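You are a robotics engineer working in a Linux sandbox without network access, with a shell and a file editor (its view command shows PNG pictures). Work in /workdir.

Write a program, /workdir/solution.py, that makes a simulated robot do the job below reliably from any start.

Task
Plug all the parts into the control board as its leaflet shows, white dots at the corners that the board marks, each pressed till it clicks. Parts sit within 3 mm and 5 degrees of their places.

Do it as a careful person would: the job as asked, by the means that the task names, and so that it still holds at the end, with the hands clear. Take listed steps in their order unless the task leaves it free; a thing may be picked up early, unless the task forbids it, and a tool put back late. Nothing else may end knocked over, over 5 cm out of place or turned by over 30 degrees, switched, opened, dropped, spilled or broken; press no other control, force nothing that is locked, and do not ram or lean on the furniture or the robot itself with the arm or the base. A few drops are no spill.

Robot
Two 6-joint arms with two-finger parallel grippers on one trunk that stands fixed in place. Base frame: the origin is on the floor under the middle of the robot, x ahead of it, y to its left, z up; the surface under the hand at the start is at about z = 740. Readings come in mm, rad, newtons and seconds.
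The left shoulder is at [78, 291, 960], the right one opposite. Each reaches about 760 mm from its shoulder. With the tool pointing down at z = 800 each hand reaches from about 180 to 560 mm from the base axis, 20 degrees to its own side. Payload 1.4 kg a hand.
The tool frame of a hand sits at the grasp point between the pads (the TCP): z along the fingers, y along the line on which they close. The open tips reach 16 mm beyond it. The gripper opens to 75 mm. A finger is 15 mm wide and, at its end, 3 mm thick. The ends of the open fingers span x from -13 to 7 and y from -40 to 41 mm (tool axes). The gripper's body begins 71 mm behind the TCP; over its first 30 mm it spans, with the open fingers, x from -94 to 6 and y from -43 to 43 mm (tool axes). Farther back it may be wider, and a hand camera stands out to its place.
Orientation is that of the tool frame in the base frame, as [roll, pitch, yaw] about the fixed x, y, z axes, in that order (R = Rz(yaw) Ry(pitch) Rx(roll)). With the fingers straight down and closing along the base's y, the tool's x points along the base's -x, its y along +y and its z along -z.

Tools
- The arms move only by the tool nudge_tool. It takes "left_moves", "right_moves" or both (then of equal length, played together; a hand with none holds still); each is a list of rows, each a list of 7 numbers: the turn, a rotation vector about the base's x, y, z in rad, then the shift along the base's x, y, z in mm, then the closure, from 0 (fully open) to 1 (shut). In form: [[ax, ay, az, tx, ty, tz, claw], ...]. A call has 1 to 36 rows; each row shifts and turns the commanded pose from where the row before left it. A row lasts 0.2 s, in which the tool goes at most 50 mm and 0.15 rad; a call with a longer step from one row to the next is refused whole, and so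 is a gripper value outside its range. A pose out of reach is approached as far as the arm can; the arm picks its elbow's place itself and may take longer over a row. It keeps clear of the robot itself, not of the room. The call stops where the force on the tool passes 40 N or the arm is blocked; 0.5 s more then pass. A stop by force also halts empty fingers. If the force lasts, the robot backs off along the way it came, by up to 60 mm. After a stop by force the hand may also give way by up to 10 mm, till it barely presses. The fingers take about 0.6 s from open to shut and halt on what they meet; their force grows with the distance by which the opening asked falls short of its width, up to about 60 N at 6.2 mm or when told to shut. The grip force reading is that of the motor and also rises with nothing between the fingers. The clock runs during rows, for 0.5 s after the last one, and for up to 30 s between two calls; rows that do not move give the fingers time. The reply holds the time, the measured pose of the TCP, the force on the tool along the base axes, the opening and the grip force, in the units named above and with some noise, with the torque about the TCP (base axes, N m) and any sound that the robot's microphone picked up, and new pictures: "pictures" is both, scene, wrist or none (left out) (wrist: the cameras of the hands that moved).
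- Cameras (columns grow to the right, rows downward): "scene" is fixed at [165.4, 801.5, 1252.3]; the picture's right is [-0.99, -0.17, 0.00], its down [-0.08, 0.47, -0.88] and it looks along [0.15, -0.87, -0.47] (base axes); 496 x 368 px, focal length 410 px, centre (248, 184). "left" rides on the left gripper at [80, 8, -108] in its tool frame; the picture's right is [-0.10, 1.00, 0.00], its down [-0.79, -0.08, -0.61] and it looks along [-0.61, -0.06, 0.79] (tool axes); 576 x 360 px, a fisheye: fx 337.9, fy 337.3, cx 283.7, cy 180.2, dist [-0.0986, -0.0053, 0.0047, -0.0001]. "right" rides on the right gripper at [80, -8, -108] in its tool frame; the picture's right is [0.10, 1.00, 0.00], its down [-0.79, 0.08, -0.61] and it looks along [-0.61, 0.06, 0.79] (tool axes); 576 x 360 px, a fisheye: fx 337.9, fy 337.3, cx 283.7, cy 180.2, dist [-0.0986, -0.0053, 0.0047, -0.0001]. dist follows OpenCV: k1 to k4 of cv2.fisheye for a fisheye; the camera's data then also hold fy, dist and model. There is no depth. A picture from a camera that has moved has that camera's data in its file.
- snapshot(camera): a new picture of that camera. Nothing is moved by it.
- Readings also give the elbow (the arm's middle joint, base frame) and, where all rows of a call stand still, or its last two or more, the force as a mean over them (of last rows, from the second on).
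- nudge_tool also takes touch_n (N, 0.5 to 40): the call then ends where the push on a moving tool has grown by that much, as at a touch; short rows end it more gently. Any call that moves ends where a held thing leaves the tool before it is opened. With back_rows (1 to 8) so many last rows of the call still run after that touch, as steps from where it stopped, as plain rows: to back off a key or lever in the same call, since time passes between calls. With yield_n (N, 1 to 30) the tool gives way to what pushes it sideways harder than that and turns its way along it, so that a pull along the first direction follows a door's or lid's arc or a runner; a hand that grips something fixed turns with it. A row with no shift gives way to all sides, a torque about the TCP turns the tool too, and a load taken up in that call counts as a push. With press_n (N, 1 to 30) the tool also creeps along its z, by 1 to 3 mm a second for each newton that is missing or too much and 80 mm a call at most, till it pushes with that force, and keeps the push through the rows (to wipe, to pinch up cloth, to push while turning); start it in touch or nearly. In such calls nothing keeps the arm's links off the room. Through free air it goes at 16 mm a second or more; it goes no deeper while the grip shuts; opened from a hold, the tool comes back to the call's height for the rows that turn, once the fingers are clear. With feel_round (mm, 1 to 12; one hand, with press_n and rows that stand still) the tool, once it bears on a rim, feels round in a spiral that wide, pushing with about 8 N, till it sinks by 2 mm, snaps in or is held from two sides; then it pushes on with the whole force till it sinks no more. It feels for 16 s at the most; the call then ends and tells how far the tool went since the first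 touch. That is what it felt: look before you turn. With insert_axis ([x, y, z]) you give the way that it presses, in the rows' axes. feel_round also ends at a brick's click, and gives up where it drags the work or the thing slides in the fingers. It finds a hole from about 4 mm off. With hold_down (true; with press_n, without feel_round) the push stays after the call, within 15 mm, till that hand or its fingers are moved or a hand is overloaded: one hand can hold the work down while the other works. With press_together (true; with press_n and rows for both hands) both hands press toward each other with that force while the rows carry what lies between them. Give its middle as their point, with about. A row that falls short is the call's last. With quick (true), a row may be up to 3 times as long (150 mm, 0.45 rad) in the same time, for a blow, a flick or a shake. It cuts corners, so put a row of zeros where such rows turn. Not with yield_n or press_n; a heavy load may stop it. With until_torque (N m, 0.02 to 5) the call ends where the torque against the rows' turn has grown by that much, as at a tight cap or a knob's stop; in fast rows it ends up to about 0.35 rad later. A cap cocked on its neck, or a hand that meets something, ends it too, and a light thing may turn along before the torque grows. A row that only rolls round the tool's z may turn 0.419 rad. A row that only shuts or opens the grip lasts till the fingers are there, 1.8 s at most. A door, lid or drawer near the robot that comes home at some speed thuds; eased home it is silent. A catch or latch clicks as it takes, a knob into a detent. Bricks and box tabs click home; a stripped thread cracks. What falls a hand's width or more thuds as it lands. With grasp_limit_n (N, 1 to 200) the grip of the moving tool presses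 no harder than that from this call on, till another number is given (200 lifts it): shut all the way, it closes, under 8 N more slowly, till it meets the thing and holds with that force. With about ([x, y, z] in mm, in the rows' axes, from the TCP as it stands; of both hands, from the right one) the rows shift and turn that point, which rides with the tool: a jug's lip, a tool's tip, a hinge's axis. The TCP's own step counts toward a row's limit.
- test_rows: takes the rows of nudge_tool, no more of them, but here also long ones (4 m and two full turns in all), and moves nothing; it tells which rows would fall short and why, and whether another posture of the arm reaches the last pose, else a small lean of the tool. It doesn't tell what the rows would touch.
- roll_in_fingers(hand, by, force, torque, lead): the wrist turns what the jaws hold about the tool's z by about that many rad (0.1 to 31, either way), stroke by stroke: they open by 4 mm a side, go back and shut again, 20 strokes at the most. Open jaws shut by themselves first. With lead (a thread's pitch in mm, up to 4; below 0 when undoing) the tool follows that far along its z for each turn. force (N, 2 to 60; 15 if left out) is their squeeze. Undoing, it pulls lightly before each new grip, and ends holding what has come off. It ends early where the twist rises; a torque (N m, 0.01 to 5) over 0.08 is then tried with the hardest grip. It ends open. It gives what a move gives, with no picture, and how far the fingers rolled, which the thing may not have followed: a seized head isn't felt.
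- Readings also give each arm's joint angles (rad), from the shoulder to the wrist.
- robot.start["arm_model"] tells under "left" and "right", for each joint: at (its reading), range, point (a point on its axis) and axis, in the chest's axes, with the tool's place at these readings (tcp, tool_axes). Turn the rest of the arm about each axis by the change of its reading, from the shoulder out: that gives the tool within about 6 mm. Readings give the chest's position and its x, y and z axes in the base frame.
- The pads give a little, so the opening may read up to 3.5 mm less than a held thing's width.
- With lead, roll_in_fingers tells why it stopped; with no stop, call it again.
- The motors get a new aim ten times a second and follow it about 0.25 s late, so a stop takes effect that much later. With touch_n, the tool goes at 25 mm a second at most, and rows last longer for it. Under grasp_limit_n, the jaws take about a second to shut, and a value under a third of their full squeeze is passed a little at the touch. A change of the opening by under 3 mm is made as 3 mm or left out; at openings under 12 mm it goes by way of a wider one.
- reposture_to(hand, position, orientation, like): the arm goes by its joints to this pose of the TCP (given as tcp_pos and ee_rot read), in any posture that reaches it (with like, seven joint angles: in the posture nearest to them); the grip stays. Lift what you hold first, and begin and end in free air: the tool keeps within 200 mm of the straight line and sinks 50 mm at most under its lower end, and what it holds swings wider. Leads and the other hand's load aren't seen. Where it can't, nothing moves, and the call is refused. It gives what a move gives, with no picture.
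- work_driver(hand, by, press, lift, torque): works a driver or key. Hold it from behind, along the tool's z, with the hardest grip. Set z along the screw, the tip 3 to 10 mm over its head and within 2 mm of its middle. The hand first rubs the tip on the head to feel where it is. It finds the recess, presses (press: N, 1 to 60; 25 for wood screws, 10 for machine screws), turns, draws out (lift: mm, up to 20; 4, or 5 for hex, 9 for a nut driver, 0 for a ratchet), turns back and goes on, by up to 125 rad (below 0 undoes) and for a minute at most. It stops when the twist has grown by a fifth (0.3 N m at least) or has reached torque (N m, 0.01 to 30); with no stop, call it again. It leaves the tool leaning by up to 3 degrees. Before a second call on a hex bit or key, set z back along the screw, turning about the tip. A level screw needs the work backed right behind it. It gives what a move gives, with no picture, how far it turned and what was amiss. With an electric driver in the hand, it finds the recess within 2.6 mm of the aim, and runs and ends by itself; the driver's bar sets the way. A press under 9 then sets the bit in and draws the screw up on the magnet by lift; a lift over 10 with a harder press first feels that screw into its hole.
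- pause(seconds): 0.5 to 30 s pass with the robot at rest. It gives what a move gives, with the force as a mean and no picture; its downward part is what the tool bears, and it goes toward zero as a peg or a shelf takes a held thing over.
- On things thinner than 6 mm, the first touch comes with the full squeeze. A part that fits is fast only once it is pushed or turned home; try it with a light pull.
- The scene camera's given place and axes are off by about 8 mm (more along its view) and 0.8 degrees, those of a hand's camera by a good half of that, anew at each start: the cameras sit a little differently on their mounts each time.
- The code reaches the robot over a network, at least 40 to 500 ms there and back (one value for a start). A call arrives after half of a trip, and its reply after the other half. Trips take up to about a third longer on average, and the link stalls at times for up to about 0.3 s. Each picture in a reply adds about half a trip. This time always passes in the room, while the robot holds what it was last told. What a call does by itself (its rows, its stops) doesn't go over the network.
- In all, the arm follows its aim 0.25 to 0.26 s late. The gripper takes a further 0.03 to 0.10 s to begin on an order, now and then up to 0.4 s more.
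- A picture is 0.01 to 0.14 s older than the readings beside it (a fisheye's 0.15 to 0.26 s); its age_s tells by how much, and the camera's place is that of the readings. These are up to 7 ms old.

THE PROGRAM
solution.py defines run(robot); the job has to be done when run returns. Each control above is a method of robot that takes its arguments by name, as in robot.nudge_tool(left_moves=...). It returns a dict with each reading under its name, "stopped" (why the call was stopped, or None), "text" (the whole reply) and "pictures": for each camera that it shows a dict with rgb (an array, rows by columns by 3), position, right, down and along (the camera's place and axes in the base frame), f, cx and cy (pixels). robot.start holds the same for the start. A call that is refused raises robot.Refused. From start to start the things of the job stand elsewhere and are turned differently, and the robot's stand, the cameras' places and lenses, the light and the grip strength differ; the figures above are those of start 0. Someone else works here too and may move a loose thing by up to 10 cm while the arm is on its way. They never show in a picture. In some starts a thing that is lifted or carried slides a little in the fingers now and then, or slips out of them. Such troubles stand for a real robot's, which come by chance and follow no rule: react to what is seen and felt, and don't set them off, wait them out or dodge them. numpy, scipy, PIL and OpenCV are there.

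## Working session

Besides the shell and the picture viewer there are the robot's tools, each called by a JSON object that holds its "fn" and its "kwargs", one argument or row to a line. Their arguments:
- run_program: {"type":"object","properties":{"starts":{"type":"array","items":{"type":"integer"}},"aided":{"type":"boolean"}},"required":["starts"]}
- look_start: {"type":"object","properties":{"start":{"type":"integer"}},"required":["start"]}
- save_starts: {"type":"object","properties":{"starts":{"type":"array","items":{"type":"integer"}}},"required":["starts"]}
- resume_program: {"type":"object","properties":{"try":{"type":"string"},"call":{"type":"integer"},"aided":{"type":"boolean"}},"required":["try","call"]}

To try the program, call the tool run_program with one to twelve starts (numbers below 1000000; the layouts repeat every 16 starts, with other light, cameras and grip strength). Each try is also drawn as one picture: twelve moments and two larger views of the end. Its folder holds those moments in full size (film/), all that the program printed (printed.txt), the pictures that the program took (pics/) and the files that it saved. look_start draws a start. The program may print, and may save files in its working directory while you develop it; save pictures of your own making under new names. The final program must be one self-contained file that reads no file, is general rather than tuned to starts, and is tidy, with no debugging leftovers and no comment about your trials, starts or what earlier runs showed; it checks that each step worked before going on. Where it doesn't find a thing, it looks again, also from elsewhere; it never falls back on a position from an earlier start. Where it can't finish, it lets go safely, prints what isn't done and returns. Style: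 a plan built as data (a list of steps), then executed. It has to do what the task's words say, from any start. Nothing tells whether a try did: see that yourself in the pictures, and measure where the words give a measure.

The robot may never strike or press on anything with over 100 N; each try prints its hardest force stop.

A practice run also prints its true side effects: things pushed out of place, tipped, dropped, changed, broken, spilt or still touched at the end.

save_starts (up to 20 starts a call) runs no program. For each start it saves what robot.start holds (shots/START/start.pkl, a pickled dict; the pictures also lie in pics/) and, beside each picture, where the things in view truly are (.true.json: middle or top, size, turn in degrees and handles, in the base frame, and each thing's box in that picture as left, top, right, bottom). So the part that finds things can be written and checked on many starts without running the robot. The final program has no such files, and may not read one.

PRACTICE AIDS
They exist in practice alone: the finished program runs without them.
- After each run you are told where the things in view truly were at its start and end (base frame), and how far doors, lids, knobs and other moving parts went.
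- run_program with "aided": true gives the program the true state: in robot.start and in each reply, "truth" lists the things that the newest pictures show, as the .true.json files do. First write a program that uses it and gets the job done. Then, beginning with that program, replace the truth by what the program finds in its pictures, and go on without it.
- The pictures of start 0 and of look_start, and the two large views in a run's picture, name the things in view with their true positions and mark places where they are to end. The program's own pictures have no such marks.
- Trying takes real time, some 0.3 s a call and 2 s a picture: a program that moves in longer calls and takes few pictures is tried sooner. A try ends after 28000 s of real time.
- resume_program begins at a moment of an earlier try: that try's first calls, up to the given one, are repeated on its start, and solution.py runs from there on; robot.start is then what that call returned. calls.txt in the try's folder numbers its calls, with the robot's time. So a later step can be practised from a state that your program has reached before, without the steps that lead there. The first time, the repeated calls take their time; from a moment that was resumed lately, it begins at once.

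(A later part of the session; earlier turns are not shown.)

```bash
cd /workdir; cat src/e_find.py
```

```text
# ---------------------------------------------------------------- finding parts

def sphere(count):
    index = np.arange(count) + 0.5
    z, angle = 1 - 2 * index / count, index * np.pi * (3 - 5 ** 0.5)
    return np.stack([np.sqrt(1 - z * z) * np.cos(angle), np.sqrt(1 - z * z) * np.sin(angle), z], 1)


DIRECTIONS = sphere(240).astype(np.float32)
SLOPES = np.array([0, 0.55, 1.0])
RESTS = {"upright": np.eye(4), "back": spin("y", -90), "front": spin("y", 90), "left": spin("x", -90),
         "right": spin("x", 90), "head": spin("y", 180)}


def surface(shape, spacing):
    """Spots on all faces of a shape: rows of place, normal, area and material."""
    spots = []
    for low, high, form, material in zip(shape.low, shape.high, shape.forms, shape.materials):
        half, counts = (high - low) / 2, np.maximum(((high - low) / spacing).round(), 1).astype(int)
        for axis, sign in itertools.product(range(3), (-1, 1)):
            ticks = [[sign] if k == axis else (np.arange(n) + 0.5) * 2 / n - 1 for k, n in enumerate(counts)]
            units = np.array(list(itertools.product(*ticks)))
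            area = 4 * half.prod() / half[axis] / len(units)
            for unit in units if area > 1.5 else ():
                normal, radius = sign * np.eye(3)[axis], np.hypot(*unit[:2])
                if form and axis < 2:
                    unit = np.r_[unit[:2] / radius, unit[2]]
                    normal = unit * (1, 1, 0)
                if not form or axis < 2 or radius < 1:
                    spots.append([*(low + half * (1 + unit)), *normal, area / (radius ** 2 if form and axis < 2 else 1),
                                  material])
    return np.array(spots, np.float32)


class Kind:
    """One kind of part: its shape, spots on its surface, and from which directions each can be seen."""

    def __init__(self, name):
        self.name, self.shape = name, Shape(PART_SOLIDS[name])
        self.turns = range(0, 360, 15) if name == "knob" else (0, 180) if name == "relay" or "fuse" in name else (0,)
        self.low, self.high = self.shape.low.min(0), self.shape.high.max(0)
        self.middle = (self.low + self.high) / 2
        spots = surface(self.shape, 2.6)
        eyes, rays = (spots[:, None, :3] + 100 * DIRECTIONS).T, -DIRECTIONS.T[..., None]
        first = np.min([(enter_cylinder if form else enter_box)(eyes, rays, low, high)[0]
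                        for low, high, form in zip(self.shape.low, self.shape.high, self.shape.forms)], 0)
        facing = DIRECTIONS @ spots[:, 3:6].T > 0
        open_to = (first > 99.95) & facing
        used = open_to.sum(0) > 15
        self.open_to = (open_to | ~facing & (open_to.sum(0) > 90))[:, used]
        self.points, self.normals, self.areas = spots[used, :3], spots[used, 3:6], spots[used, 6]
        self.materials, self.spot_material = np.unique(spots[used, 7].astype(int), return_inverse=True)
        corners = np.r_[self.shape.lattice[[not form for form in self.shape.forms]].reshape(-1, 3), self.points]
        self.corners = corners[ConvexHull(corners).vertices]
        self.rests = np.array([self.resting(spin("z", yaw) @ rest, 0, 0, 0) for face, rest in RESTS.items()
                               if len(self.turns) == 1 or face not in ("front", "right") for yaw in range(0, 360, 20)
                               if face not in ("upright", "head") or yaw < 360 / len(self.turns)])

    def centre(self, frame):
        return frame[..., :3, :3] @ self.middle + frame[..., :3, 3]

    def resting(self, attitude, x, y, ground):
        """The pose with that attitude whose middle is over (x, y) and which touches the ground."""
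        lowest = carry(attitude, self.corners)[:, 2].min()
        return shift(*(x, y) - carry(attitude, self.middle)[:2], ground - lowest) @ attitude


def ground_height(x, y):
    on_mat = (MAT[0][0] < x) & (x < MAT[0][1]) & (MAT[1][0] < y) & (y < MAT[1][1])
    return np.where((np.abs(x) < 70) & (np.abs(y) < 110), BOARD_TOP, np.where(on_mat, 0, TABLE))


def tone(colours):
    return np.log(np.maximum(colours, 0) + np.float32(14))


def oddness(difference, hue=0.2, darker=0.35, lighter=0.35):
    """From 0 to 1, how unlike two tones are, if light and shade may differ by about so much."""
    red, green, blue = np.moveaxis(difference, -1, 0)
    light = (red + green + blue) / 3
    cost = (red * red + green * green + blue * blue - 3 * light * light) / hue ** 2
    cost += (light / np.where(light < 0, np.float32(darker), np.float32(lighter))) ** 2
    return cost / (cost + 3)


class View:
    """A picture from a known pose, with what in it differs from the bodies known to be there."""

    def __init__(self, shot, camera, bodies):
        self.shot, self.camera = shot, camera
        drawing = draw(shot.lens, camera, bodies, shot.whole, 1)
        image, model, trust = paint(shot, drawing, shot.whole, 1, 0.5, 24)
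        plain = np.select([drawing.material == MATERIALS.index(name) for name in ("mat", "pcb", "table")],
                          [1, 0.2, 0.02]).astype(np.float32)[drawing.face] * (trust > 0.5)
        seen, drawn = (layer * plain[..., None] for layer in (image, nominal_colours(drawing)[drawing.face]))
        gain = np.divide(*(blur(layer, 24) + 0.02 * layer.mean((0, 1)) + 1e-4 for layer in (seen, drawn)))
        seen = tone(image / gain)
        on_mat = blur(np.float32(drawing.material == MATERIALS.index("mat"))[drawing.face], 1.5)
        odd = oddness(seen - tone(model / gain), 0.15 - 0.09 * on_mat, 0.35, 0.25 - 0.15 * on_mat)
        small = cv2.resize((image / gain).clip(0, 255).astype(np.uint8), None, fx=0.25, fy=0.25)
        clutter = oddness(seen - tone(cv2.resize(cv2.medianBlur(small, 21), shot.lens.size).astype(np.float32)), 0.15)
        odd = np.select([drawing.face == 0, (drawing.material == MATERIALS.index("table"))[drawing.face]],
                        [np.maximum(clutter, 0.35), np.minimum(odd, clutter + 0.15)], odd)
        depth = cv2.dilate(drawing.depth, np.ones((3, 3)))
        self.layers = np.dstack([seen, odd, shot.clear, depth]).astype(np.float16)

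    def pixels(self, points):
        return self.shot.lens.project(carry(inverse(self.camera), points)).astype(np.float32)

    def sample(self, points):
        """Tone, oddness, clearness and known depth where the points appear."""
        size = self.shot.lens.size
        pixels = self.pixels(points)
        low = np.clip(pixels.min((0, 1)).astype(int) - 1, 0, size - 2)
        high = np.clip(pixels.max((0, 1)).astype(int) + 2, low + 2, size)
        layers = self.layers[low[1]:high[1], low[0]:high[0]].astype(np.float32)
        seen, rest = (cv2.remap(np.ascontiguousarray(part), pixels - low.astype(np.float32), None, cv2.INTER_LINEAR)
                      for part in (layers[..., :3], layers[..., 3:]))
        return seen, *cv2.split(rest)

    def worth(self, place):
        """How much this view can tell about a part at the place."""
        _, _, clear, depth = self.sample(place + 14 * DIRECTIONS[None, ::8])
        distance = np.linalg.norm(place - self.camera[:3, 3])
        return (clear * (depth > distance - 40)).mean() ** 3 * (200 / distance) ** 2


def evidence(kind, seen, odd, clear):
    """How much better than the known bodies each material of a part, in shade to lit, explains each pixel."""
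    colours = tone(lit(*np.meshgrid(kind.materials, SLOPES, indexing="ij"))).reshape(-1, 3)
    return np.stack([(odd - oddness(seen - colour)) * clear for colour in colours])


class Patch:
    """The evidence for a part round a place, as a camera turned to it would see it."""

    HALF = 45

    def __init__(self, kind, view, place):
        self.kind, self.eye = kind, view.camera[:3, 3]
        self.distance = np.linalg.norm(place - self.eye)
        along = (place - self.eye) / self.distance
        right = np.cross(view.camera[:3, 1], along)
        right /= np.linalg.norm(right)
        axes = np.stack([right, np.cross(along, right), along], 1)
        self.inward = inverse(pose(axes, self.eye))
        ticks = np.arange(-self.HALF, self.HALF + 1)
        seen, odd, clear, depth = view.sample(place + np.stack(np.meshgrid(ticks, ticks), -1) @ axes[:, :2].T)
        layers = np.array([cv2.resize(layer, None, fx=2, fy=2)
                           for layer in (*evidence(kind, seen, odd, clear), clear, depth)])
        self.evidence, self.clear, self.depth = layers[:-2].ravel(), layers[-2].ravel(), layers[-1].ravel()

    def rate(self, frames):
        """For a stack of poses: the evidence over the part's outline, and the area in view, in square mm."""
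        kind, width = self.kind, 4 * self.HALF + 2
        views = (self.inward @ frames).astype(np.float32)
        x, y, z = np.moveaxis(views[:, :3, :3] @ kind.points.T + views[:, :3, 3:], 1, 0)
        zoom = np.float32(2 * self.distance) / z
        column, row = (np.clip(k * zoom + width // 2, 0, width - 1).astype(np.int32) for k in (x, y))
        cells = row * width + column
        toward = np.einsum("nij,ni->nj", frames[:, :3, :3], self.eye - kind.centre(frames))
        toward = (toward / np.linalg.norm(toward, axis=1, keepdims=True)).astype(np.float32)
        areas = np.maximum(toward @ kind.normals.T, 0) * kind.areas * kind.open_to[(toward @ DIRECTIONS.T).argmax(1)]
        areas *= (z < self.depth[cells] + 2) * zoom * zoom / 4
        upward = frames[:, 2, :3].astype(np.float32) @ kind.normals.T
        layer = kind.spot_material * len(SLOPES) + (upward > 0.28) + (upward > 0.78)
        return (self.evidence[layer * width * width + cells] * areas).sum(1), (self.clear[cells] * areas).sum(1)


Match = namedtuple("Match", "score quality frame")


class Matcher:
    """Rates poses of one kind of part near one place, by the views that show the place best."""

    def __init__(self, kind, views, place, count=3):
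        self.kind = kind
        worths = np.array([view.worth(place) for view in views])
        best = [k for k in np.argsort(-worths)[:count] if worths[k] > 0.15 * worths.max() > 0.005]
        self.views = [views[k] for k in best]
        self.patches = [Patch(kind, view, place) for view in self.views]
        self.weights = np.sqrt(worths[best]) / np.sqrt(worths[best]).sum()
        self.random = np.random.default_rng(0)

    def rate(self, frames):
        rates = sum(weight * np.array(patch.rate(frames)) for weight, patch in zip(self.weights, self.patches))
        return rates[0], rates[0] / (rates[1] + 20)

    def improve(self, frame, spread, rounds=5, count=70):
        """Closes in on the best pose within about so many degrees round and mm along each axis."""
        spread = np.array(spread) * np.repeat([DEG, 1], 3)
        for _ in range(rounds):
            twists = self.random.normal(size=(count, 6)) * spread
            centred = frame @ shift(*self.kind.middle)
            frames = np.tile(centred, (count, 1, 1))
            frames[:, :3, :3] = Rotation.from_rotvec(twists[:, :3]).as_matrix() @ centred[:3, :3]
            frames[:, :3, 3] += twists[:, 3:]
            elite = twists[np.argsort(-self.rate(frames @ shift(*-self.kind.middle))[0])[:count // 7]]
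            frame = moved(centred, elite.mean(0)) @ shift(*-self.kind.middle)
            spread = 0.5 * spread + 0.55 * elite.std(0)
        return Match(*np.ravel(self.rate(frame[None])), frame)

    def glance(self, x, y):
        """The best score near (x, y) of the part resting on any of its faces, and the poses that come close."""
        grounds = [shift(x, y, ground_height(x, y))]
        ring = np.array([(1, 0), (-1, 0), (0, 1), (0, -1)])
        heights = ground_height(*((x, y) + 17 * ring).T)
        if np.ptp(heights) > 0:
            fall = heights @ ring / np.linalg.norm(heights @ ring)
            grounds.append(shift(x, y, heights.min() + 4) @ pose(turn(np.r_[fall[1], -fall[0], 0] * 22 * DEG))
                           @ shift(*4 * fall))
        frames = np.concatenate([ground @ self.kind.rests for ground in grounds])
        tries = np.array([shift(*step) @ frames for step in ((0, 0), (5, 0), (-5, 0), (0, 5), (0, -5))])
        scores = np.array([self.rate(row)[0] for row in tries])
        return scores.max(), [tries[scores[:, k].argmax(), k] for k in np.argsort(-scores.max(0))[:10]]

    def explore(self, starts):
        kind = self.kind
        rough = distinct(kind, [self.improve(frame, (1, 1, 7, 2.5, 2.5, 0.5), 2, 35) for frame in starts])
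        return distinct(kind, [self.improve(match.frame, (7, 7, 4, 1.5, 1.5, 1.5)) for match in rough[:3]])

    def decide(self, matches, bodies):
        """The pose whose drawing fits best, among the matches and the other ways up of the best one."""
        kind = self.kind
        centred = matches[0].frame @ shift(*kind.middle)
        rivals = [self.improve(centred @ pose(way) @ shift(*-kind.middle), (6, 6, 4, 1.5, 1.5, 1.5), 3, 42)
                  for way in Rotation.create_group("O").as_matrix()]
        rivals = distinct(kind, matches + rivals)
        frames = [match.frame for k, match in enumerate(rivals[:14])
                  if k < 2 or match.score > 0.6 * rivals[0].score and (k < 5 or usual(match.frame))]
        for keep, rounds in ((3, 2), (1, 4)):
            frames = [refine(kind, frame, self.views, bodies, doubt(8, 3), rounds) for frame in frames]
            flaws = blemishes(kind, frames, self.views, bodies) - [12 * usual(frame) for frame in frames]
            frames = [frames[k] for k in np.argsort(flaws)[:keep] if flaws[k] < flaws.min() + 70]
        return Match(*np.ravel(self.rate(frames[0][None])), frames[0])


def usual(frame):
    """Loose parts mostly stand or lie on their backs."""
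    return max(frame[2, 0], frame[2, 2]) > 0.75


def distinct(kind, matches):
    matches = sorted(matches, key=lambda match: -match.score)
    return [match for k, match in enumerate(matches)
            if all(mismatch(kind, match.frame, better.frame)[1] > 25 for better in matches[:k])]


def mismatch(kind, a, b):
    """Distance and angle between two poses of a part, not counting turns that leave it looking the same."""
    between, angles = b[:3, :3].T @ a[:3, :3], np.array(kind.turns) * DEG
    trace = ((between[0, 0] + between[1, 1]) * np.cos(angles) + (between[0, 1] - between[1, 0]) * np.sin(angles)).max()
    return np.linalg.norm(kind.centre(a) - kind.centre(b)), np.arccos(min((trace + between[2, 2] - 1) / 2, 1)) / DEG


def likely_places(views):
    """The places on the bench where something of a part's size stands out."""
    x, y = np.mgrid[-216:204:4, -324:332:4]
    floor = np.stack([x, y, ground_height(x, y) + 9], -1)
    heat, total = 0, 0.05
    for view in views:
        _, odd, clear, depth = view.sample(floor)
        distance = np.linalg.norm(floor - view.camera[:3, 3], axis=-1)
        weight = clear * (depth > distance - 30) * np.where(depth < 2000, 1, 0.3) * (200 / distance) ** 3
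        heat, total = heat + odd * weight, total + weight
    heat = blur(np.float32(heat / total), 1.7)
    heat -= cv2.morphologyEx(heat, cv2.MORPH_OPEN, np.ones((13, 13)))
    clutter = (x > 190) | (x < -208) | (y < -312) | (y > np.where(x < 105, 316, 326)) | (x > 172) & (np.abs(y) < 180)
    heat[clutter] = 0
    peaks = (heat == cv2.dilate(heat, np.ones((7, 7)))) & (heat > 0.13)
    places = floor[peaks].astype(float)
    for place, peak in list(zip(places, heat[peaks])) * 3:
        weight = (heat - peak / 2).clip(0, peak / 4) * (np.hypot(x - place[0], y - place[1]) < 19)
        place[:] = np.tensordot(weight, floor) / weight.sum()
    return places


def find_parts(kinds, views, bodies):
    """A match for each of the kinds, which may repeat, or None where nothing fits."""
    different = list(dict.fromkeys(kinds))
    places = [place for place in likely_places(views) if max(view.worth(place) for view in views) > 0.05]
    glances = [[Matcher(kind, views, place, 2).glance(*place[:2]) for place in places] for kind in different]
    scores = np.array([[glance[0] * 1.15 + 70 for glance in row] + [0] * len(kinds) for row in glances])
    rows, found = [different.index(kind) for kind in kinds], {}
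    while True:
        pairs = list(zip(rows, linear_sum_assignment(scores[rows], maximize=True)[1]))
        chosen = [pair for pair in pairs if scores[pair] > 0]
        fresh = [pair for pair in chosen if pair not in found]
        for row, column in fresh:
            found[row, column] = Matcher(different[row], views, places[column]).explore(glances[row][column][1])
            scores[row, column] = found[row, column][0].score - 20
        centres = {pair: different[pair[0]].centre(found[pair][0].frame) for pair in chosen}
        doubles = [a for a, b in itertools.combinations(sorted(chosen, key=scores.item), 2)
                   if np.linalg.norm(centres[a] - centres[b]) < 13]
        if doubles and not fresh:
            scores[doubles[0]] = -1
        elif not fresh:
            return [Matcher(kind, views, centres[pair]).decide(found[pair], bodies) if pair in chosen else None
                    for kind, pair in zip(kinds, pairs)]


def window_round(view, points):
    pixels, size = view.pixels(points), view.shot.lens.size
    low = np.clip(pixels.min(0).astype(int) - 9, 0, size - 20)
    return *low, *np.clip(pixels.max(0).astype(int) + 10, low + 20, size)


def refine(kind, frame, views, bodies, doubt, rounds=5):
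    """Moves a part's pose till its edges fit the views. doubt is a 6 x 6 spread about its middle."""
    guess = centred = frame @ shift(*kind.middle)
    prior = np.linalg.inv(doubt)
    for _ in range(rounds):
        information, gradient = prior, prior @ twist_between(centred, guess)
        for view in views:
            window = window_round(view, carry(frame, kind.corners))
            scale = 2 if max(np.subtract(window[2:], window[:2])) < 90 else 1
            more = pull(view.shot, view.camera, bodies + [(kind.shape, frame)], [len(bodies)], centred[:3, 3],
                        window, scale, 0.6 * scale, 12 * scale)
            information, gradient = information + more[0], gradient + more[1]
        centred = moved(centred, 1.3 * np.linalg.solve(information, gradient))
        frame = centred @ shift(*-kind.middle)
    return frame


def doubt(degrees, mm):
    return np.diag(np.r_[np.broadcast_to(degrees, 3) * DEG, np.broadcast_to(mm, 3)] ** 2)


def blemishes(kind, frames, views, bodies):
    """For rival poses of a part, the area in square mm that the views leave unexplained."""
    points = np.concatenate([carry(frame, kind.corners) for frame in frames])
    areas = np.zeros(len(frames))
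    for view in views:
        window = window_round(view, points)
        zoom = np.linalg.norm(points.mean(0) - view.camera[:3, 3]) / view.shot.lens.focus[0] / 2
        for k, frame in enumerate(frames):
            drawing = draw(view.shot.lens, view.camera, bodies + [(kind.shape, frame)], window, 2)
            image, model, _ = paint(view.shot, drawing, window, 2, 1.0, 40)
            odd = oddness(tone(image) - tone(model), 0.2, 0.16, 0.16)
            areas[k] += (odd * view.shot.patch(window, 2)[1]).sum() * zoom ** 2 / len(views)
    return areas


def laid_flat(kind, frame):
    """The pose near this one in which the part rests on a face on level ground, or None if there is none."""
    rest = max(RESTS.values(), key=lambda rest: rest[2, :3] @ frame[2, :3])
    turned = frame[:3, :3] @ rest[:3, :3].T
    x, y, _ = kind.centre(frame)
    flat = kind.resting(spin("z", np.arctan2(turned[1, 0] - turned[0, 1], turned[0, 0] + turned[1, 1]) / DEG) @ rest,
                        x, y, ground_height(x, y))
    distance, angle = mismatch(kind, flat, frame)
    return flat if distance < 3 and angle < 12 else None
```

```bash
cd /workdir; cat src/h_plan.py src/i_work.py
```

```text
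# ---------------------------------------------------------------- what the hand must keep clear of

CLUTTER = Shape([("void", (-183, 102), (327, 560), (TABLE, 24)), cylinder("void", -120, 385, 52, 0, 42),
                 cylinder("void", -20, 390, 28, 0, 68), cylinder("void", -20, 490, 48, 0, 120),
                 cylinder("void", -125, 485, 28, 0, 78), ("void", (-160, 95), (-560, -338), (TABLE, 35)),
                 ("void", (150, 330), (-560, -318), (TABLE, 60)), ("void", (175, 330), (335, 560), (TABLE, 50))])
TRUNK = Shape([("void", (-200, 164), (-470, 470), (0, 856)), cylinder("void", 60, 300, 110, 0, 1000),
               cylinder("void", 60, -300, 110, 0, 1000)])


def leaflet(loose):
    """Steps that enclose the leaning leaflet wherever it stands; it is behind every loose part."""
    solids = []
    for y in range(-260, 330, 30):
        foot = max([175] + [x + 28 for x, beside, _ in loose if abs(beside - y - 15) < 65])
        solids += [("void", (foot + z / 2, 400), (y, y + 30), (0, z + 20)) for z in range(0, 260, 20)]
    return Shape(solids)


def hand_points():
    """Rows of x, y, z in the tool frame, the shares of the shut and open gap to add to y, and 1 if far from the tips."""
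    rows = []
    for z in (*np.arange(FINGER_TIP, -14, -3.5), *np.arange(-18, -60, -6)):
        edge, pad, back = (np.interp(-z, -FINGER_SECTIONS[:, 0], column) for column in FINGER_SECTIONS.T[1:])
        for x, sign in itertools.product(np.linspace(FINGER_FRONT, edge, 4 if z == FINGER_TIP else 2), (0.5, -0.5)):
            rows += [(x, 2 * sign * back, z, 0, sign, z < -37), (x, sign, z, sign, 0, z < -37)]
    body = [(x, y, z) for x in (-94, 7) for y in range(-44, 45, 11) for z in (-62, -85)]
    camera = [(x, y, z) for x, z in ((76, -107), (90, -96), (105, -112), (50, -115), (20, -120)) for y in (-18, 0, 18)]
    wrist = [(86 * np.cos(angle) - 44, 86 * np.sin(angle), -155) for angle in np.arange(-150, 151, 30) * DEG + np.pi]
    return np.array(rows + [(*point, 0, 0, 1) for point in body + camera + wrist], np.float32)


HAND = hand_points()
FAR = HAND[:, 5] > 0


def hand_at(tools, shut, opened):
    """The hand's points for a stack of tool poses and gaps, as x, y and z arrays."""
    tools = np.asarray(tools, np.float32)
    spread = np.float32(np.multiply.outer(shut, HAND[:, 3]) + np.multiply.outer(opened, HAND[:, 4]))
    return np.moveaxis(tools[:, :3, :3] @ HAND[:, :3].T + tools[:, :3, 3:] + tools[:, :3, 1:2] * spread[..., None, :], 1, 0)


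def height_risk(tight, wide):
    """The cost of the hand's points being so high over the tight and the wide height maps."""
    terms = ((tight[:, ~FAR], (0.4, 2.5), 1.0, np.inf), (wide[:, ~FAR], (-3, 1.5), 1.0, 1.0),
             (tight[:, FAR], (2, 10), 1.5, np.inf), (wide[:, FAR], (-5, 6), 1.0, 1.0))
    return sum(np.interp(heights.min(1), span, (cost, 0), left=beyond) for heights, span, cost, beyond in terms)


class Terrain:
    """Height maps in tenths of a mm, grown sideways by a tight and a wide margin, for the tips and for the rest."""

    MARGINS, LOW, SIZE = (1.5, 4, 5, 12), np.array([-520, -620]), (940, 1240)

    def __init__(self, bodies):
        self.maps = np.full((len(self.MARGINS), *self.SIZE), TABLE * 10, np.int16)
        solids = [points for shape, frame in bodies for points in carry(frame, shape.lattice)]
        for points in sorted(solids, key=lambda points: points[:, 2].max()):
            outline = cv2.convexHull(np.int32((points[:, :2] - self.LOW)[:, ::-1] * 16).copy())
            for heights, margin in zip(self.maps, self.MARGINS):
                cv2.fillConvexPoly(heights, outline, int(points[:, 2].max() * 10), shift=4)
                cv2.polylines(heights, [outline], True, int(points[:, 2].max() * 10), int(2 * margin) - 1, shift=4)

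    def height(self, level, x, y):
        row, column = (np.clip(k - (low - 0.5), 0, size - 1).astype(np.int32)
                       for k, low, size in zip((x, y), np.float32(self.LOW), self.SIZE))
        return self.maps.ravel()[(level * self.SIZE[0] + row) * self.SIZE[1] + column] * np.float32(0.1)

    def risk(self, tools, shut, opened):
        x, y, z = hand_at(tools, shut, opened)
        return height_risk(z - self.height(2 * FAR, x, y), z - self.height(2 * FAR + 1, x, y))

    def headroom(self, tools, gap, load):
        """For each pose, the least height over the widest map of the hand and of the points that it holds."""
        x, y, z = np.concatenate([hand_at(tools, gap, gap),
                                  np.moveaxis(tools[:, :3, :3] @ load.T + tools[:, :3, 3:], 1, 0)], -1)
        return (z - self.height(3, x, y)).min(1)

    def free_spots(self, radius, count):
        """Level places on the mat with so much room round them, spread out and chiefly near the robot."""
        busy = np.uint8(np.abs(self.maps[0]) > 5)
        room = cv2.distanceTransform(1 - busy, cv2.DIST_L2, 3)[::5, ::5]
        places = np.argwhere(room > radius) * 5 + self.LOW
        merit = np.minimum(room[room > radius], radius + 25) - 0.05 * np.abs(places - (-120, 0)) @ (2, 1)
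        merit[(np.abs(places - (-10, 0)) > (145, 275)).any(1)] = -np.inf
        spots = []
        while len(spots) < count and len(merit) and merit.max() > -np.inf:
            spots.append(places[merit.argmax()])
            merit[np.linalg.norm(places - spots[-1], axis=1) < 45] = -np.inf
        return spots


# ---------------------------------------------------------------- ways to hold a part

Grasps = namedtuple("Grasps", "tool width opening cost lever")
FINGER_SLOPE = np.array([-29.1, 22.7]) / np.hypot(29.1, 22.7)


def grasps_across(kind, axis):
    """For each direction of the fingers, all sound grasps that close along one axis of the part."""
    across = np.delete(np.eye(3), axis, 0)
    cells = np.stack(np.meshgrid(*[np.arange(low + 0.5, high) for low, high in
                                   zip(across @ kind.low, across @ kind.high)]), -1).reshape(-1, 2) @ across
    inside = np.delete((cells[:, None] >= kind.shape.low) & (cells[:, None] <= kind.shape.high), axis, 2).all(2)
    cells, inside = cells[inside.any(1)], inside[inside.any(1)]
    faces = [np.where(inside, ends[:, axis], -99).max(1).astype(np.float32)
             for ends in (kind.shape.high, -kind.shape.low)]
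    offsets = np.stack(np.meshgrid(np.arange(-9, 13.6, 1.5), np.arange(-15, 9.1, 1.5)), -1).reshape(-1, 2)
    for sign, angle in itertools.product((1, -1), np.arange(0, 360, 5) * DEG):
        closing, along = sign * np.eye(3)[axis], np.array([np.cos(angle), np.sin(angle)]) @ across
        axes = np.stack([np.cross(closing, along), closing, along], 1)
        origins = kind.middle + (offsets - (0, 4)) @ axes[:, ::2].T
        x, z = (np.float32(cells @ axes[:, k] - (origins @ axes[:, k])[:, None]) for k in (0, 2))
        outside = np.maximum(np.maximum(x - FINGER_FRONT, z - FINGER_TIP),
                             (x + 5.3) * np.float32(FINGER_SLOPE[0]) + (z - FINGER_TIP) * np.float32(FINGER_SLOPE[1]))
        ends = [np.where(outside < 1.2, face, -99).max(1) for face in faces]
        contact = (outside < -0.3) & (faces[0] > ends[0][:, None] - 1.1) & (faces[1] > ends[1][:, None] - 1.1)
        area = contact.sum(1)
        sound = area > 24
        if not sound.any():
            continue
        centres = contact[sound] @ cells / area[sound, None]
        tools = np.tile(pose(axes), (sound.sum(), 1, 1))
        tools[:, :3, 3] = origins[sound]
        tools[:, axis, 3] = centres[:, axis] = (ends[0] - ends[1])[sound] / 2
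        opening = 2 * np.maximum(kind.high[axis] - tools[:, axis, 3], tools[:, axis, 3] - kind.low[axis]) + 9
        cost = 45 / area[sound] + 0.04 * np.linalg.norm(centres - kind.middle, axis=1) + 0.6 * (axis == 2)
        yield Grasps(tools, (ends[0] + ends[1])[sound], opening, cost, np.linalg.norm(centres[:, :2], axis=1))


@functools.cache
def grasps_for(kind):
    """Of each direction, the grasps that are best while the tips stay over one or two floors of the part."""
    floors = [(rest[2, :3], (kind.corners @ rest[2, :3]).min() + step) for rest in RESTS.values() for step in (0, RIM + 0.5)]
    chosen = []
    for axis in range(3):
        for grasps in grasps_across(kind, axis):
            tips = grasps.tool[:, :3, :3] @ np.array([(FINGER_FRONT, 0, FINGER_TIP), (-5.3, 0, FINGER_TIP)]).T
            tips += grasps.tool[:, :3, 3:]
            risks = [np.interp((up @ tips).min(1) - level, (0.4, 2.5), (1, 0), left=np.inf) for up, level in floors
                     if up @ grasps.tool[0, :3, 2] < -0.5]
            totals = [grasps.cost + a + b for a, b in itertools.combinations_with_replacement(risks, 2)]
            best = sorted({total.argmin() for total in totals if total.min() < np.inf})
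            chosen.append([column[best] for column in grasps])
    return Grasps(*map(np.concatenate, zip(*chosen)))


# ---------------------------------------------------------------- planning the way of one part

Transfer = namedtuple("Transfer", "hand grasp target final cost")
HOVER = 35.0
REGRASP = 3.0


def joint_cost(hand, tools):
    joints = hand.calibration.true_joints(tools) - hand.calibration.state[Calibration.OFFSET]
    room = np.nan_to_num(np.minimum(joints - JOINT_LOW, JOINT_HIGH - joints).min(-1), nan=-1)
    return (np.interp(room, (0.05, 0.2), (1, 0), left=np.inf)
            + np.interp(np.nan_to_num(joints[..., 2]), (0.45, 0.9), (1.5, 0)))


class Route:
    """Finds the cheapest chain of grasps and stops on the mat that takes a part to its socket."""

    def __init__(self, kind, hands, terrain):
        self.kind, self.hands, self.terrain, self.grasps = kind, hands, terrain, grasps_for(kind)

    def reach(self, frames):
        """Rough costs of holding a part at poses with a common up side: a row each, by hand and grasp."""
        grasps, costs = self.grasps, np.full((len(frames), len(self.hands), len(self.grasps.cost)), np.inf, np.float32)
        tools = frames[0] @ grasps.tool
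        steep = np.flatnonzero((tools[:, 2, 2] < -0.5) & (np.abs(tools[:, 2, 1]) < 0.65))
        if len(frames) > 1:
            heights = hand_at(tools[steep], grasps.width[steep], grasps.opening[steep])[2]
            risks = height_risk(heights, heights)
            steep, risks = steep[risks < np.inf], risks[risks < np.inf]
        for k, hand in enumerate(self.hands):
            costs[:, k, steep] = joint_cost(hand, frames[:, None] @ grasps.tool[steep]) + (risks if len(frames) > 1 else 0)
        return costs.reshape(len(frames), -1)

    def holds(self, frame, opening):
        """Exact costs of holding a part at one pose, by hand and grasp."""
        costs = self.reach(frame[None]).reshape(len(self.hands), -1)
        usable = np.flatnonzero(costs.min(0) < np.inf)
        tools = frame @ self.grasps.tool[usable]
        costs[:, usable] += self.terrain.risk(tools, self.grasps.width[usable], opening[usable])
        for row, hand in zip(costs, self.hands):
            row[usable] += 0.3 * joint_cost(hand, shift(z=HOVER) @ tools)
        return costs.ravel()

    def stops(self, faces):
        """Poses in which the part can be put down on the mat, what each costs, and their rough costs of holding."""
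        kind, poses, costs, table = self.kind, [], [], []
        spots = self.terrain.free_spots(np.linalg.norm(kind.high - kind.low) / 2 + 3, 12)
        for face in faces if spots else ():
            frames = np.array([kind.resting(spin("z", yaw) @ RESTS[face], *spot, 0)
                               for spot in spots for yaw in range(0, 360, 15)])
            base = carry(frames[0], kind.points)
            base = base[base[:, 2] < 1.2]
            stance = min(cv2.minAreaRect(np.float32(base[:, :2]))[1]) + 2.6
            poses += list(frames)
            costs += [REGRASP + 3 * np.clip(kind.centre(frames[0])[2] / stance - 1, 0, 2)] * len(frames)
            table.append(self.reach(frames))
        return poses, np.float32(costs), np.concatenate(table) if table else np.zeros((0, 0), np.float32)

    def first_transfer(self, frame, goals, penalty):
        """The first transfer of the best chain from the frame to one of the goals, or None."""
        grasps, count = self.grasps, len(self.grasps.cost)
        own = np.float32(np.tile(grasps.cost, len(self.hands)))
        start = self.holds(frame, grasps.opening) + penalty
        pressing = 0.12 * grasps.lever + 1.2 * (1 + grasps.tool[:, 2, 2]) + grasps.cost
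        endings = np.array([self.holds(goal, grasps.width + 4) for goal in goals]) + np.tile(pressing, len(self.hands))
        finish = np.float32(endings.min(0) + own)
        best = (start + finish).argmin()
        total, target = start[best] + finish[best], None
        for faces in (("upright", "back"), ("upright", "back", "front", "left", "right")):
            if total > (finish.min() + start.min() + REGRASP + 0.5 if len(faces) == 2 else 1e3):
                total, best, target = min((total, best, target), self.with_stops(start, finish, own, faces),
                                          key=lambda option: option[0])
        if total == np.inf:
            return None
        return Transfer(self.hands[best // count], Grasps(*(column[best % count] for column in grasps)),
                        goals[endings[:, best].argmin()] if target is None else target, target is None, total)

    def with_stops(self, start, finish, own, faces):
        """Cost, first grasp and first stop of the best chain with up to three stops."""
        poses, costs, table = self.stops(faces)
        used = np.flatnonzero(table.min(0, initial=np.inf) < np.inf)
        table, exact = table[:, used], set()
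        while len(used):
            chains, holding = [], finish[used]
            for _ in range(3):
                onward = table + holding
                regrasps = onward.argmin(1)
                placing = table + (onward.min(1) + costs)[:, None]
                chains.append((regrasps, placing.argmin(0), placing.min(0) + own[used]))
                holding = chains[-1][2]
            totals = start[used] + [chain[2] for chain in chains]
            depth, first = np.unravel_index(totals.argmin(), totals.shape)
            if totals.min() == np.inf:
                break
            stops, grasp = [], first
            for regrasps, places, _ in chains[depth::-1]:
                stops.append(places[grasp])
                grasp = regrasps[stops[-1]]
            if exact.issuperset(stops):
                return totals.min(), used[first], poses[stops[0]]
            for stop in {near for stop in stops for near in range(stop // 6 * 6, stop // 6 * 6 + 6)} - exact:
                table[stop] = self.holds(poses[stop], self.grasps.opening)[used]
                exact.add(stop)
        return np.inf, 0, None


# ---------------------------------------------------------------- getting about and looking

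def attitude(yaw, pitch):
    """Fingers down, leaned outward by the pitch and turned by the yaw."""
    return spin("z", yaw) @ spin("y", 180 - pitch)


ATTITUDES = np.array([(yaw, pitch) for yaw in range(-130, 131, 10) for pitch in range(-30, 51, 5)])
ATTITUDE_POSES = np.array([attitude(*angles) for angles in ATTITUDES])
SURVEY = [(0, 40, -40), (130, 90, 0), (110, 290, 0), (-10, 230, -70), (-130, 310, -60), (-140, 100, -90)]


class Part:
    """A part, its pose on the bench (None while it is lost) and, while it is held, its pose in the hand."""

    def __init__(self, kind):
        self.kind, self.frame, self.grip, self.seated = kind, None, None, False
        self.penalty, self.tried = 0.0, False

    def centre(self):
        return self.kind.centre(self.frame)


class Workshop:
    """What is known about the bench, and the ways to get about it and to learn more."""

    def __init__(self, robot, names):
        self.hands = [Hand(robot, side) for side in SIDE]
        kinds = {name: Kind(name) for name in PART_SOLIDS}
        self.parts = [Part(kinds[name]) for name in names]
        self.place, self.terrain = USUAL_BENCH, None

    def lying(self, without=None):
        return [part for part in self.parts if part.frame is not None and part.grip is None and part is not without]

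    def bodies(self, without=None):
        return [BENCH] + [(part.kind.shape, part.frame) for part in self.lying(without)]

    def map_terrain(self, without=None):
        loose = [part.centre() for part in self.lying()]
        self.terrain = Terrain(self.bodies(without) + [(CLUTTER, np.eye(4)), (leaflet(loose), np.eye(4)),
                                                       (TRUNK, shift(*-self.place))])

    def travel(self, hand, joints, clearance=22, **options):
        """Goes straight up, over whatever is in the way and straight down to the joint readings."""
        for other in self.hands:
            if other is not hand and not other.parked:
                self.park(other)
        hand.parked = False
        count = int(np.abs(joints - hand.joints).max() / 0.1) + 2
        tools = np.array([hand.calibration.tool(step, hand.heading) for step in np.linspace(hand.joints, joints, count)])
        load = carry(hand.load.grip, hand.load.kind.corners) if hand.load else np.zeros((1, 3))
        lacks = np.maximum(clearance - self.terrain.headroom(tools, hand.gap, load), 0)
        lifts = (lacks - 14 * np.maximum(np.abs(np.subtract.outer(range(count), range(count))) - 1, 0)).max(1)
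        path = [self.within_reach(hand, shift(z=lift) @ tool) for lift, tool in zip(lifts, tools)]
        down = [hand.readings(shift(z=lift) @ tools[-1]) for lift in np.arange(lifts[-1] - 20, 0, -20)]
        trace("travel", hand.side, count, lifts.max())  # dev
        return hand.follow([step for step in path + down if not np.isnan(step).any()] + [joints], rest=3, **options)

    @staticmethod
    def within_reach(hand, tool):
        """Joint readings for the pose, drawn in toward the shoulder if it is too far out."""
        shoulder = hand.calibration.stand[:3, 3]
        for share in np.arange(0, 0.3, 0.01):
            joints = hand.readings(shift(*share * (shoulder - tool[:3, 3])[:2]) @ tool)
            if joints[2] > JOINT_LOW[2] + 0.1:
                break
        return np.clip(joints, JOINT_LOW + 0.03, JOINT_HIGH - 0.03)

    def park(self, hand, **options):
        sign = SIDE[hand.side]
        joints = joints_for(hand.side, shift(300, 400 * sign, 1030) @ attitude(25 * sign, 70))
        if self.terrain:
            self.travel(hand, joints, **options)
        else:
            hand.follow(np.linspace(hand.joints, joints, 4)[1:], rest=3, **options)
        hand.parked = True

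    def viewpoints(self, hand, place, distances, clearance):
        """Tool poses that show the place clear of the fingers, and what each costs."""
        cameras = np.tile(ATTITUDE_POSES @ hand.mount, (len(distances), 1, 1))
        rays = cameras[:, :3, :3] @ (0, -np.sin(0.27), np.cos(0.27))
        lengths = np.repeat(distances, len(ATTITUDES))
        cameras[:, :3, 3] = place - rays * lengths[:, None]
        tools = cameras @ inverse(hand.mount)
        costs = joint_cost(hand, tools) + (lengths - lengths.min()) / 40 + np.abs(np.arccos(-rays[:, 2]) / DEG - 27) / 15
        usable = np.flatnonzero(costs < np.inf)
        usable = usable[self.terrain.headroom(tools[usable], WIDEST, np.zeros((1, 3))) > clearance]
        return tools[usable], costs[usable], np.tile(ATTITUDES[:, 0], len(distances))[usable]

    def look(self, hand, search=0):
        """Finds the camera's pose from its newest picture and learns from it. Gives the shot, or None."""
        shot, scenery = hand.shots()
        guess, bodies = hand.tool() @ hand.mount, self.bodies()
        if search:
            fit = search_camera(scenery, guess, bodies, search)
        else:
            fit = locate_camera(scenery, guess, bodies, (1, 3), (0.25, 0.5, 0.5, 1, 1))
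            if fit[2] < 0.55:
                fit = max(fit, locate_camera(scenery, guess, bodies, (2, 8), (0.25,) * 4 + (0.5, 0.5, 0.5, 1, 1)),
                          key=lambda fit: fit[2])
        trace("look", hand.side, fit[2], apart(guess @ inverse(hand.mount), fit[0] @ inverse(hand.mount)))  # dev
        if fit[2] < 0.45:
            return None
        hand.calibration.learn(hand.joints, hand.heading, hand.mount, *fit[:2])
        keep("look", hand, self)  # dev
        return shot

    def view(self, hand, without=None):
        shot = self.look(hand)
        return shot and View(shot, hand.tool() @ hand.mount, self.bodies(without))

    def prepare(self):
        """Parks both hands and finds where their cameras sit, from pictures of the fingers."""
        for hand in sorted(self.hands, key=lambda hand: -abs(chain(hand.side, hand.joints)[-1][1, 3])):
            self.park(hand, pictures="wrist")
            pictures = [(hand.picture(), hand.gap)]
            hand.open_to(38, 8, pictures="wrist")
            hand.mount, misfit = fit_mount(hand.side, hand.lens, pictures + [(hand.picture(), hand.gap)])
            trace("mount", hand.side, misfit)  # dev
            hand.closure = 0.0

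    def find_bench(self, hand):
        sign = SIDE[hand.side]
        hand.calibration = Calibration(hand.side, self.place)
        joints = joints_for(hand.side, shift(400, 120 * sign, 990) @ attitude(-20 * sign, 8))
        hand.follow(np.linspace(hand.joints, joints, 4)[1:], rest=3, pictures="wrist")
        hand.parked = False
        shot = self.look(hand, 160)
        self.place = inverse(hand.calibration.ends(hand.calibration.state)[0])[:3, 3]
        self.map_terrain()
        return View(shot, hand.tool() @ hand.mount, self.bodies())

    def survey(self):
        views = []
        for hand in self.hands:
            views.append(self.find_bench(hand))
            for k, (x, y, yaw) in enumerate(SURVEY):
                sign = SIDE[hand.side]
                tools, costs, yaws = self.viewpoints(hand, (x, y * sign, 0), (290, 330), 50)
                if len(tools):
                    tool = tools[np.argmin(costs + np.abs(yaws - yaw * sign) / 60)]
                    self.travel(hand, hand.readings(tool), 50, pictures="wrist")
                    shot = self.look(hand, 0 if k else 40) or self.look(hand, 40)
                    views += [View(shot, hand.tool() @ hand.mount, self.bodies())] if shot else []
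            self.place = inverse(hand.calibration.ends(hand.calibration.state)[0])[:3, 3]
            self.park(hand)
        for part, match in zip(self.parts, find_parts([part.kind for part in self.parts], views, self.bodies())):
            part.frame = match and match.frame
        self.map_terrain()

    def rate(self, kind, frame, view, bodies):
        """How well the colours and the edges in the view bear out the part's pose."""
        window = window_round(view, carry(frame, kind.corners))
        edges = pull(view.shot, view.camera, bodies + [(kind.shape, frame)], [len(bodies)], frame[:3, 3], window, 2, 1.2, 24)[2]
        matcher = Matcher(kind, [view], kind.centre(frame))
        return matcher.rate(frame[None])[1][0] if matcher.views else 0.0, edges

    def measure(self, part, views, spread):
        """Refines a loose part's pose, which is known to so many degrees and mm."""
        kind, bodies = part.kind, self.bodies(part)
        frame = laid_flat(kind, part.frame)
        if frame is None or spread[0] > 3:
            part.frame = refine(kind, part.frame, views, bodies, doubt(*spread))
            frame = laid_flat(kind, part.frame)
        if frame is not None:
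            part.frame = refine(kind, frame, views, bodies, doubt((0.05, 0.05, spread[0]), (spread[1], spread[1], 0.03)), 4)
        return self.rate(kind, part.frame, views[-1], bodies)

    def inspect(self, hand, part):
        """Looks closely at a loose part. Gives the view if the part is there."""
        self.map_terrain()
        hand.closure = 0.0
        tools, costs, _ = self.viewpoints(hand, part.centre(), (170, 200, 240, 290), 22)
        costs += 0.5 * np.abs(hand.calibration.true_joints(tools) - hand.joints).max(1)
        self.travel(hand, hand.readings(tools[costs.argmin()]), pictures="wrist")
        view = self.view(hand, part)
        if not view:
            return None
        before = part.frame  # dev
        colours, edges = self.measure(part, [view], (4, 1.5))
        trace("inspect", part.kind.name, colours, edges, mismatch(part.kind, before, part.frame), laid_flat(part.kind, part.frame) is not None)  # dev
        keep("inspect", hand, self)  # dev
        return view if edges > 0.55 and colours > 0.05 else None

    def search(self, part):
        """Looks for a part round where it was last, then all over the bench."""
        place, part.frame = part.centre() * (1, 1, 0), None
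        hand = min(self.hands, key=lambda hand: np.linalg.norm(hand.calibration.stand[:3, 3] - place))
        self.map_terrain()
        hand.closure = 0.0
        tools, costs, yaws = self.viewpoints(hand, place, (250, 290), 30)
        views = []
        for yaw in (-50, 50):
            self.travel(hand, hand.readings(tools[np.argmin(costs + np.abs(yaws - yaw) / 30)]), pictures="wrist")
            views.append(self.view(hand))
        match, = find_parts([part.kind], [view for view in views if view], self.bodies())
        trace("search", match and (match.quality, part.kind.centre(match.frame), place))  # dev
        part.frame = match and match.frame
        keep("search", hand, self)  # dev
```

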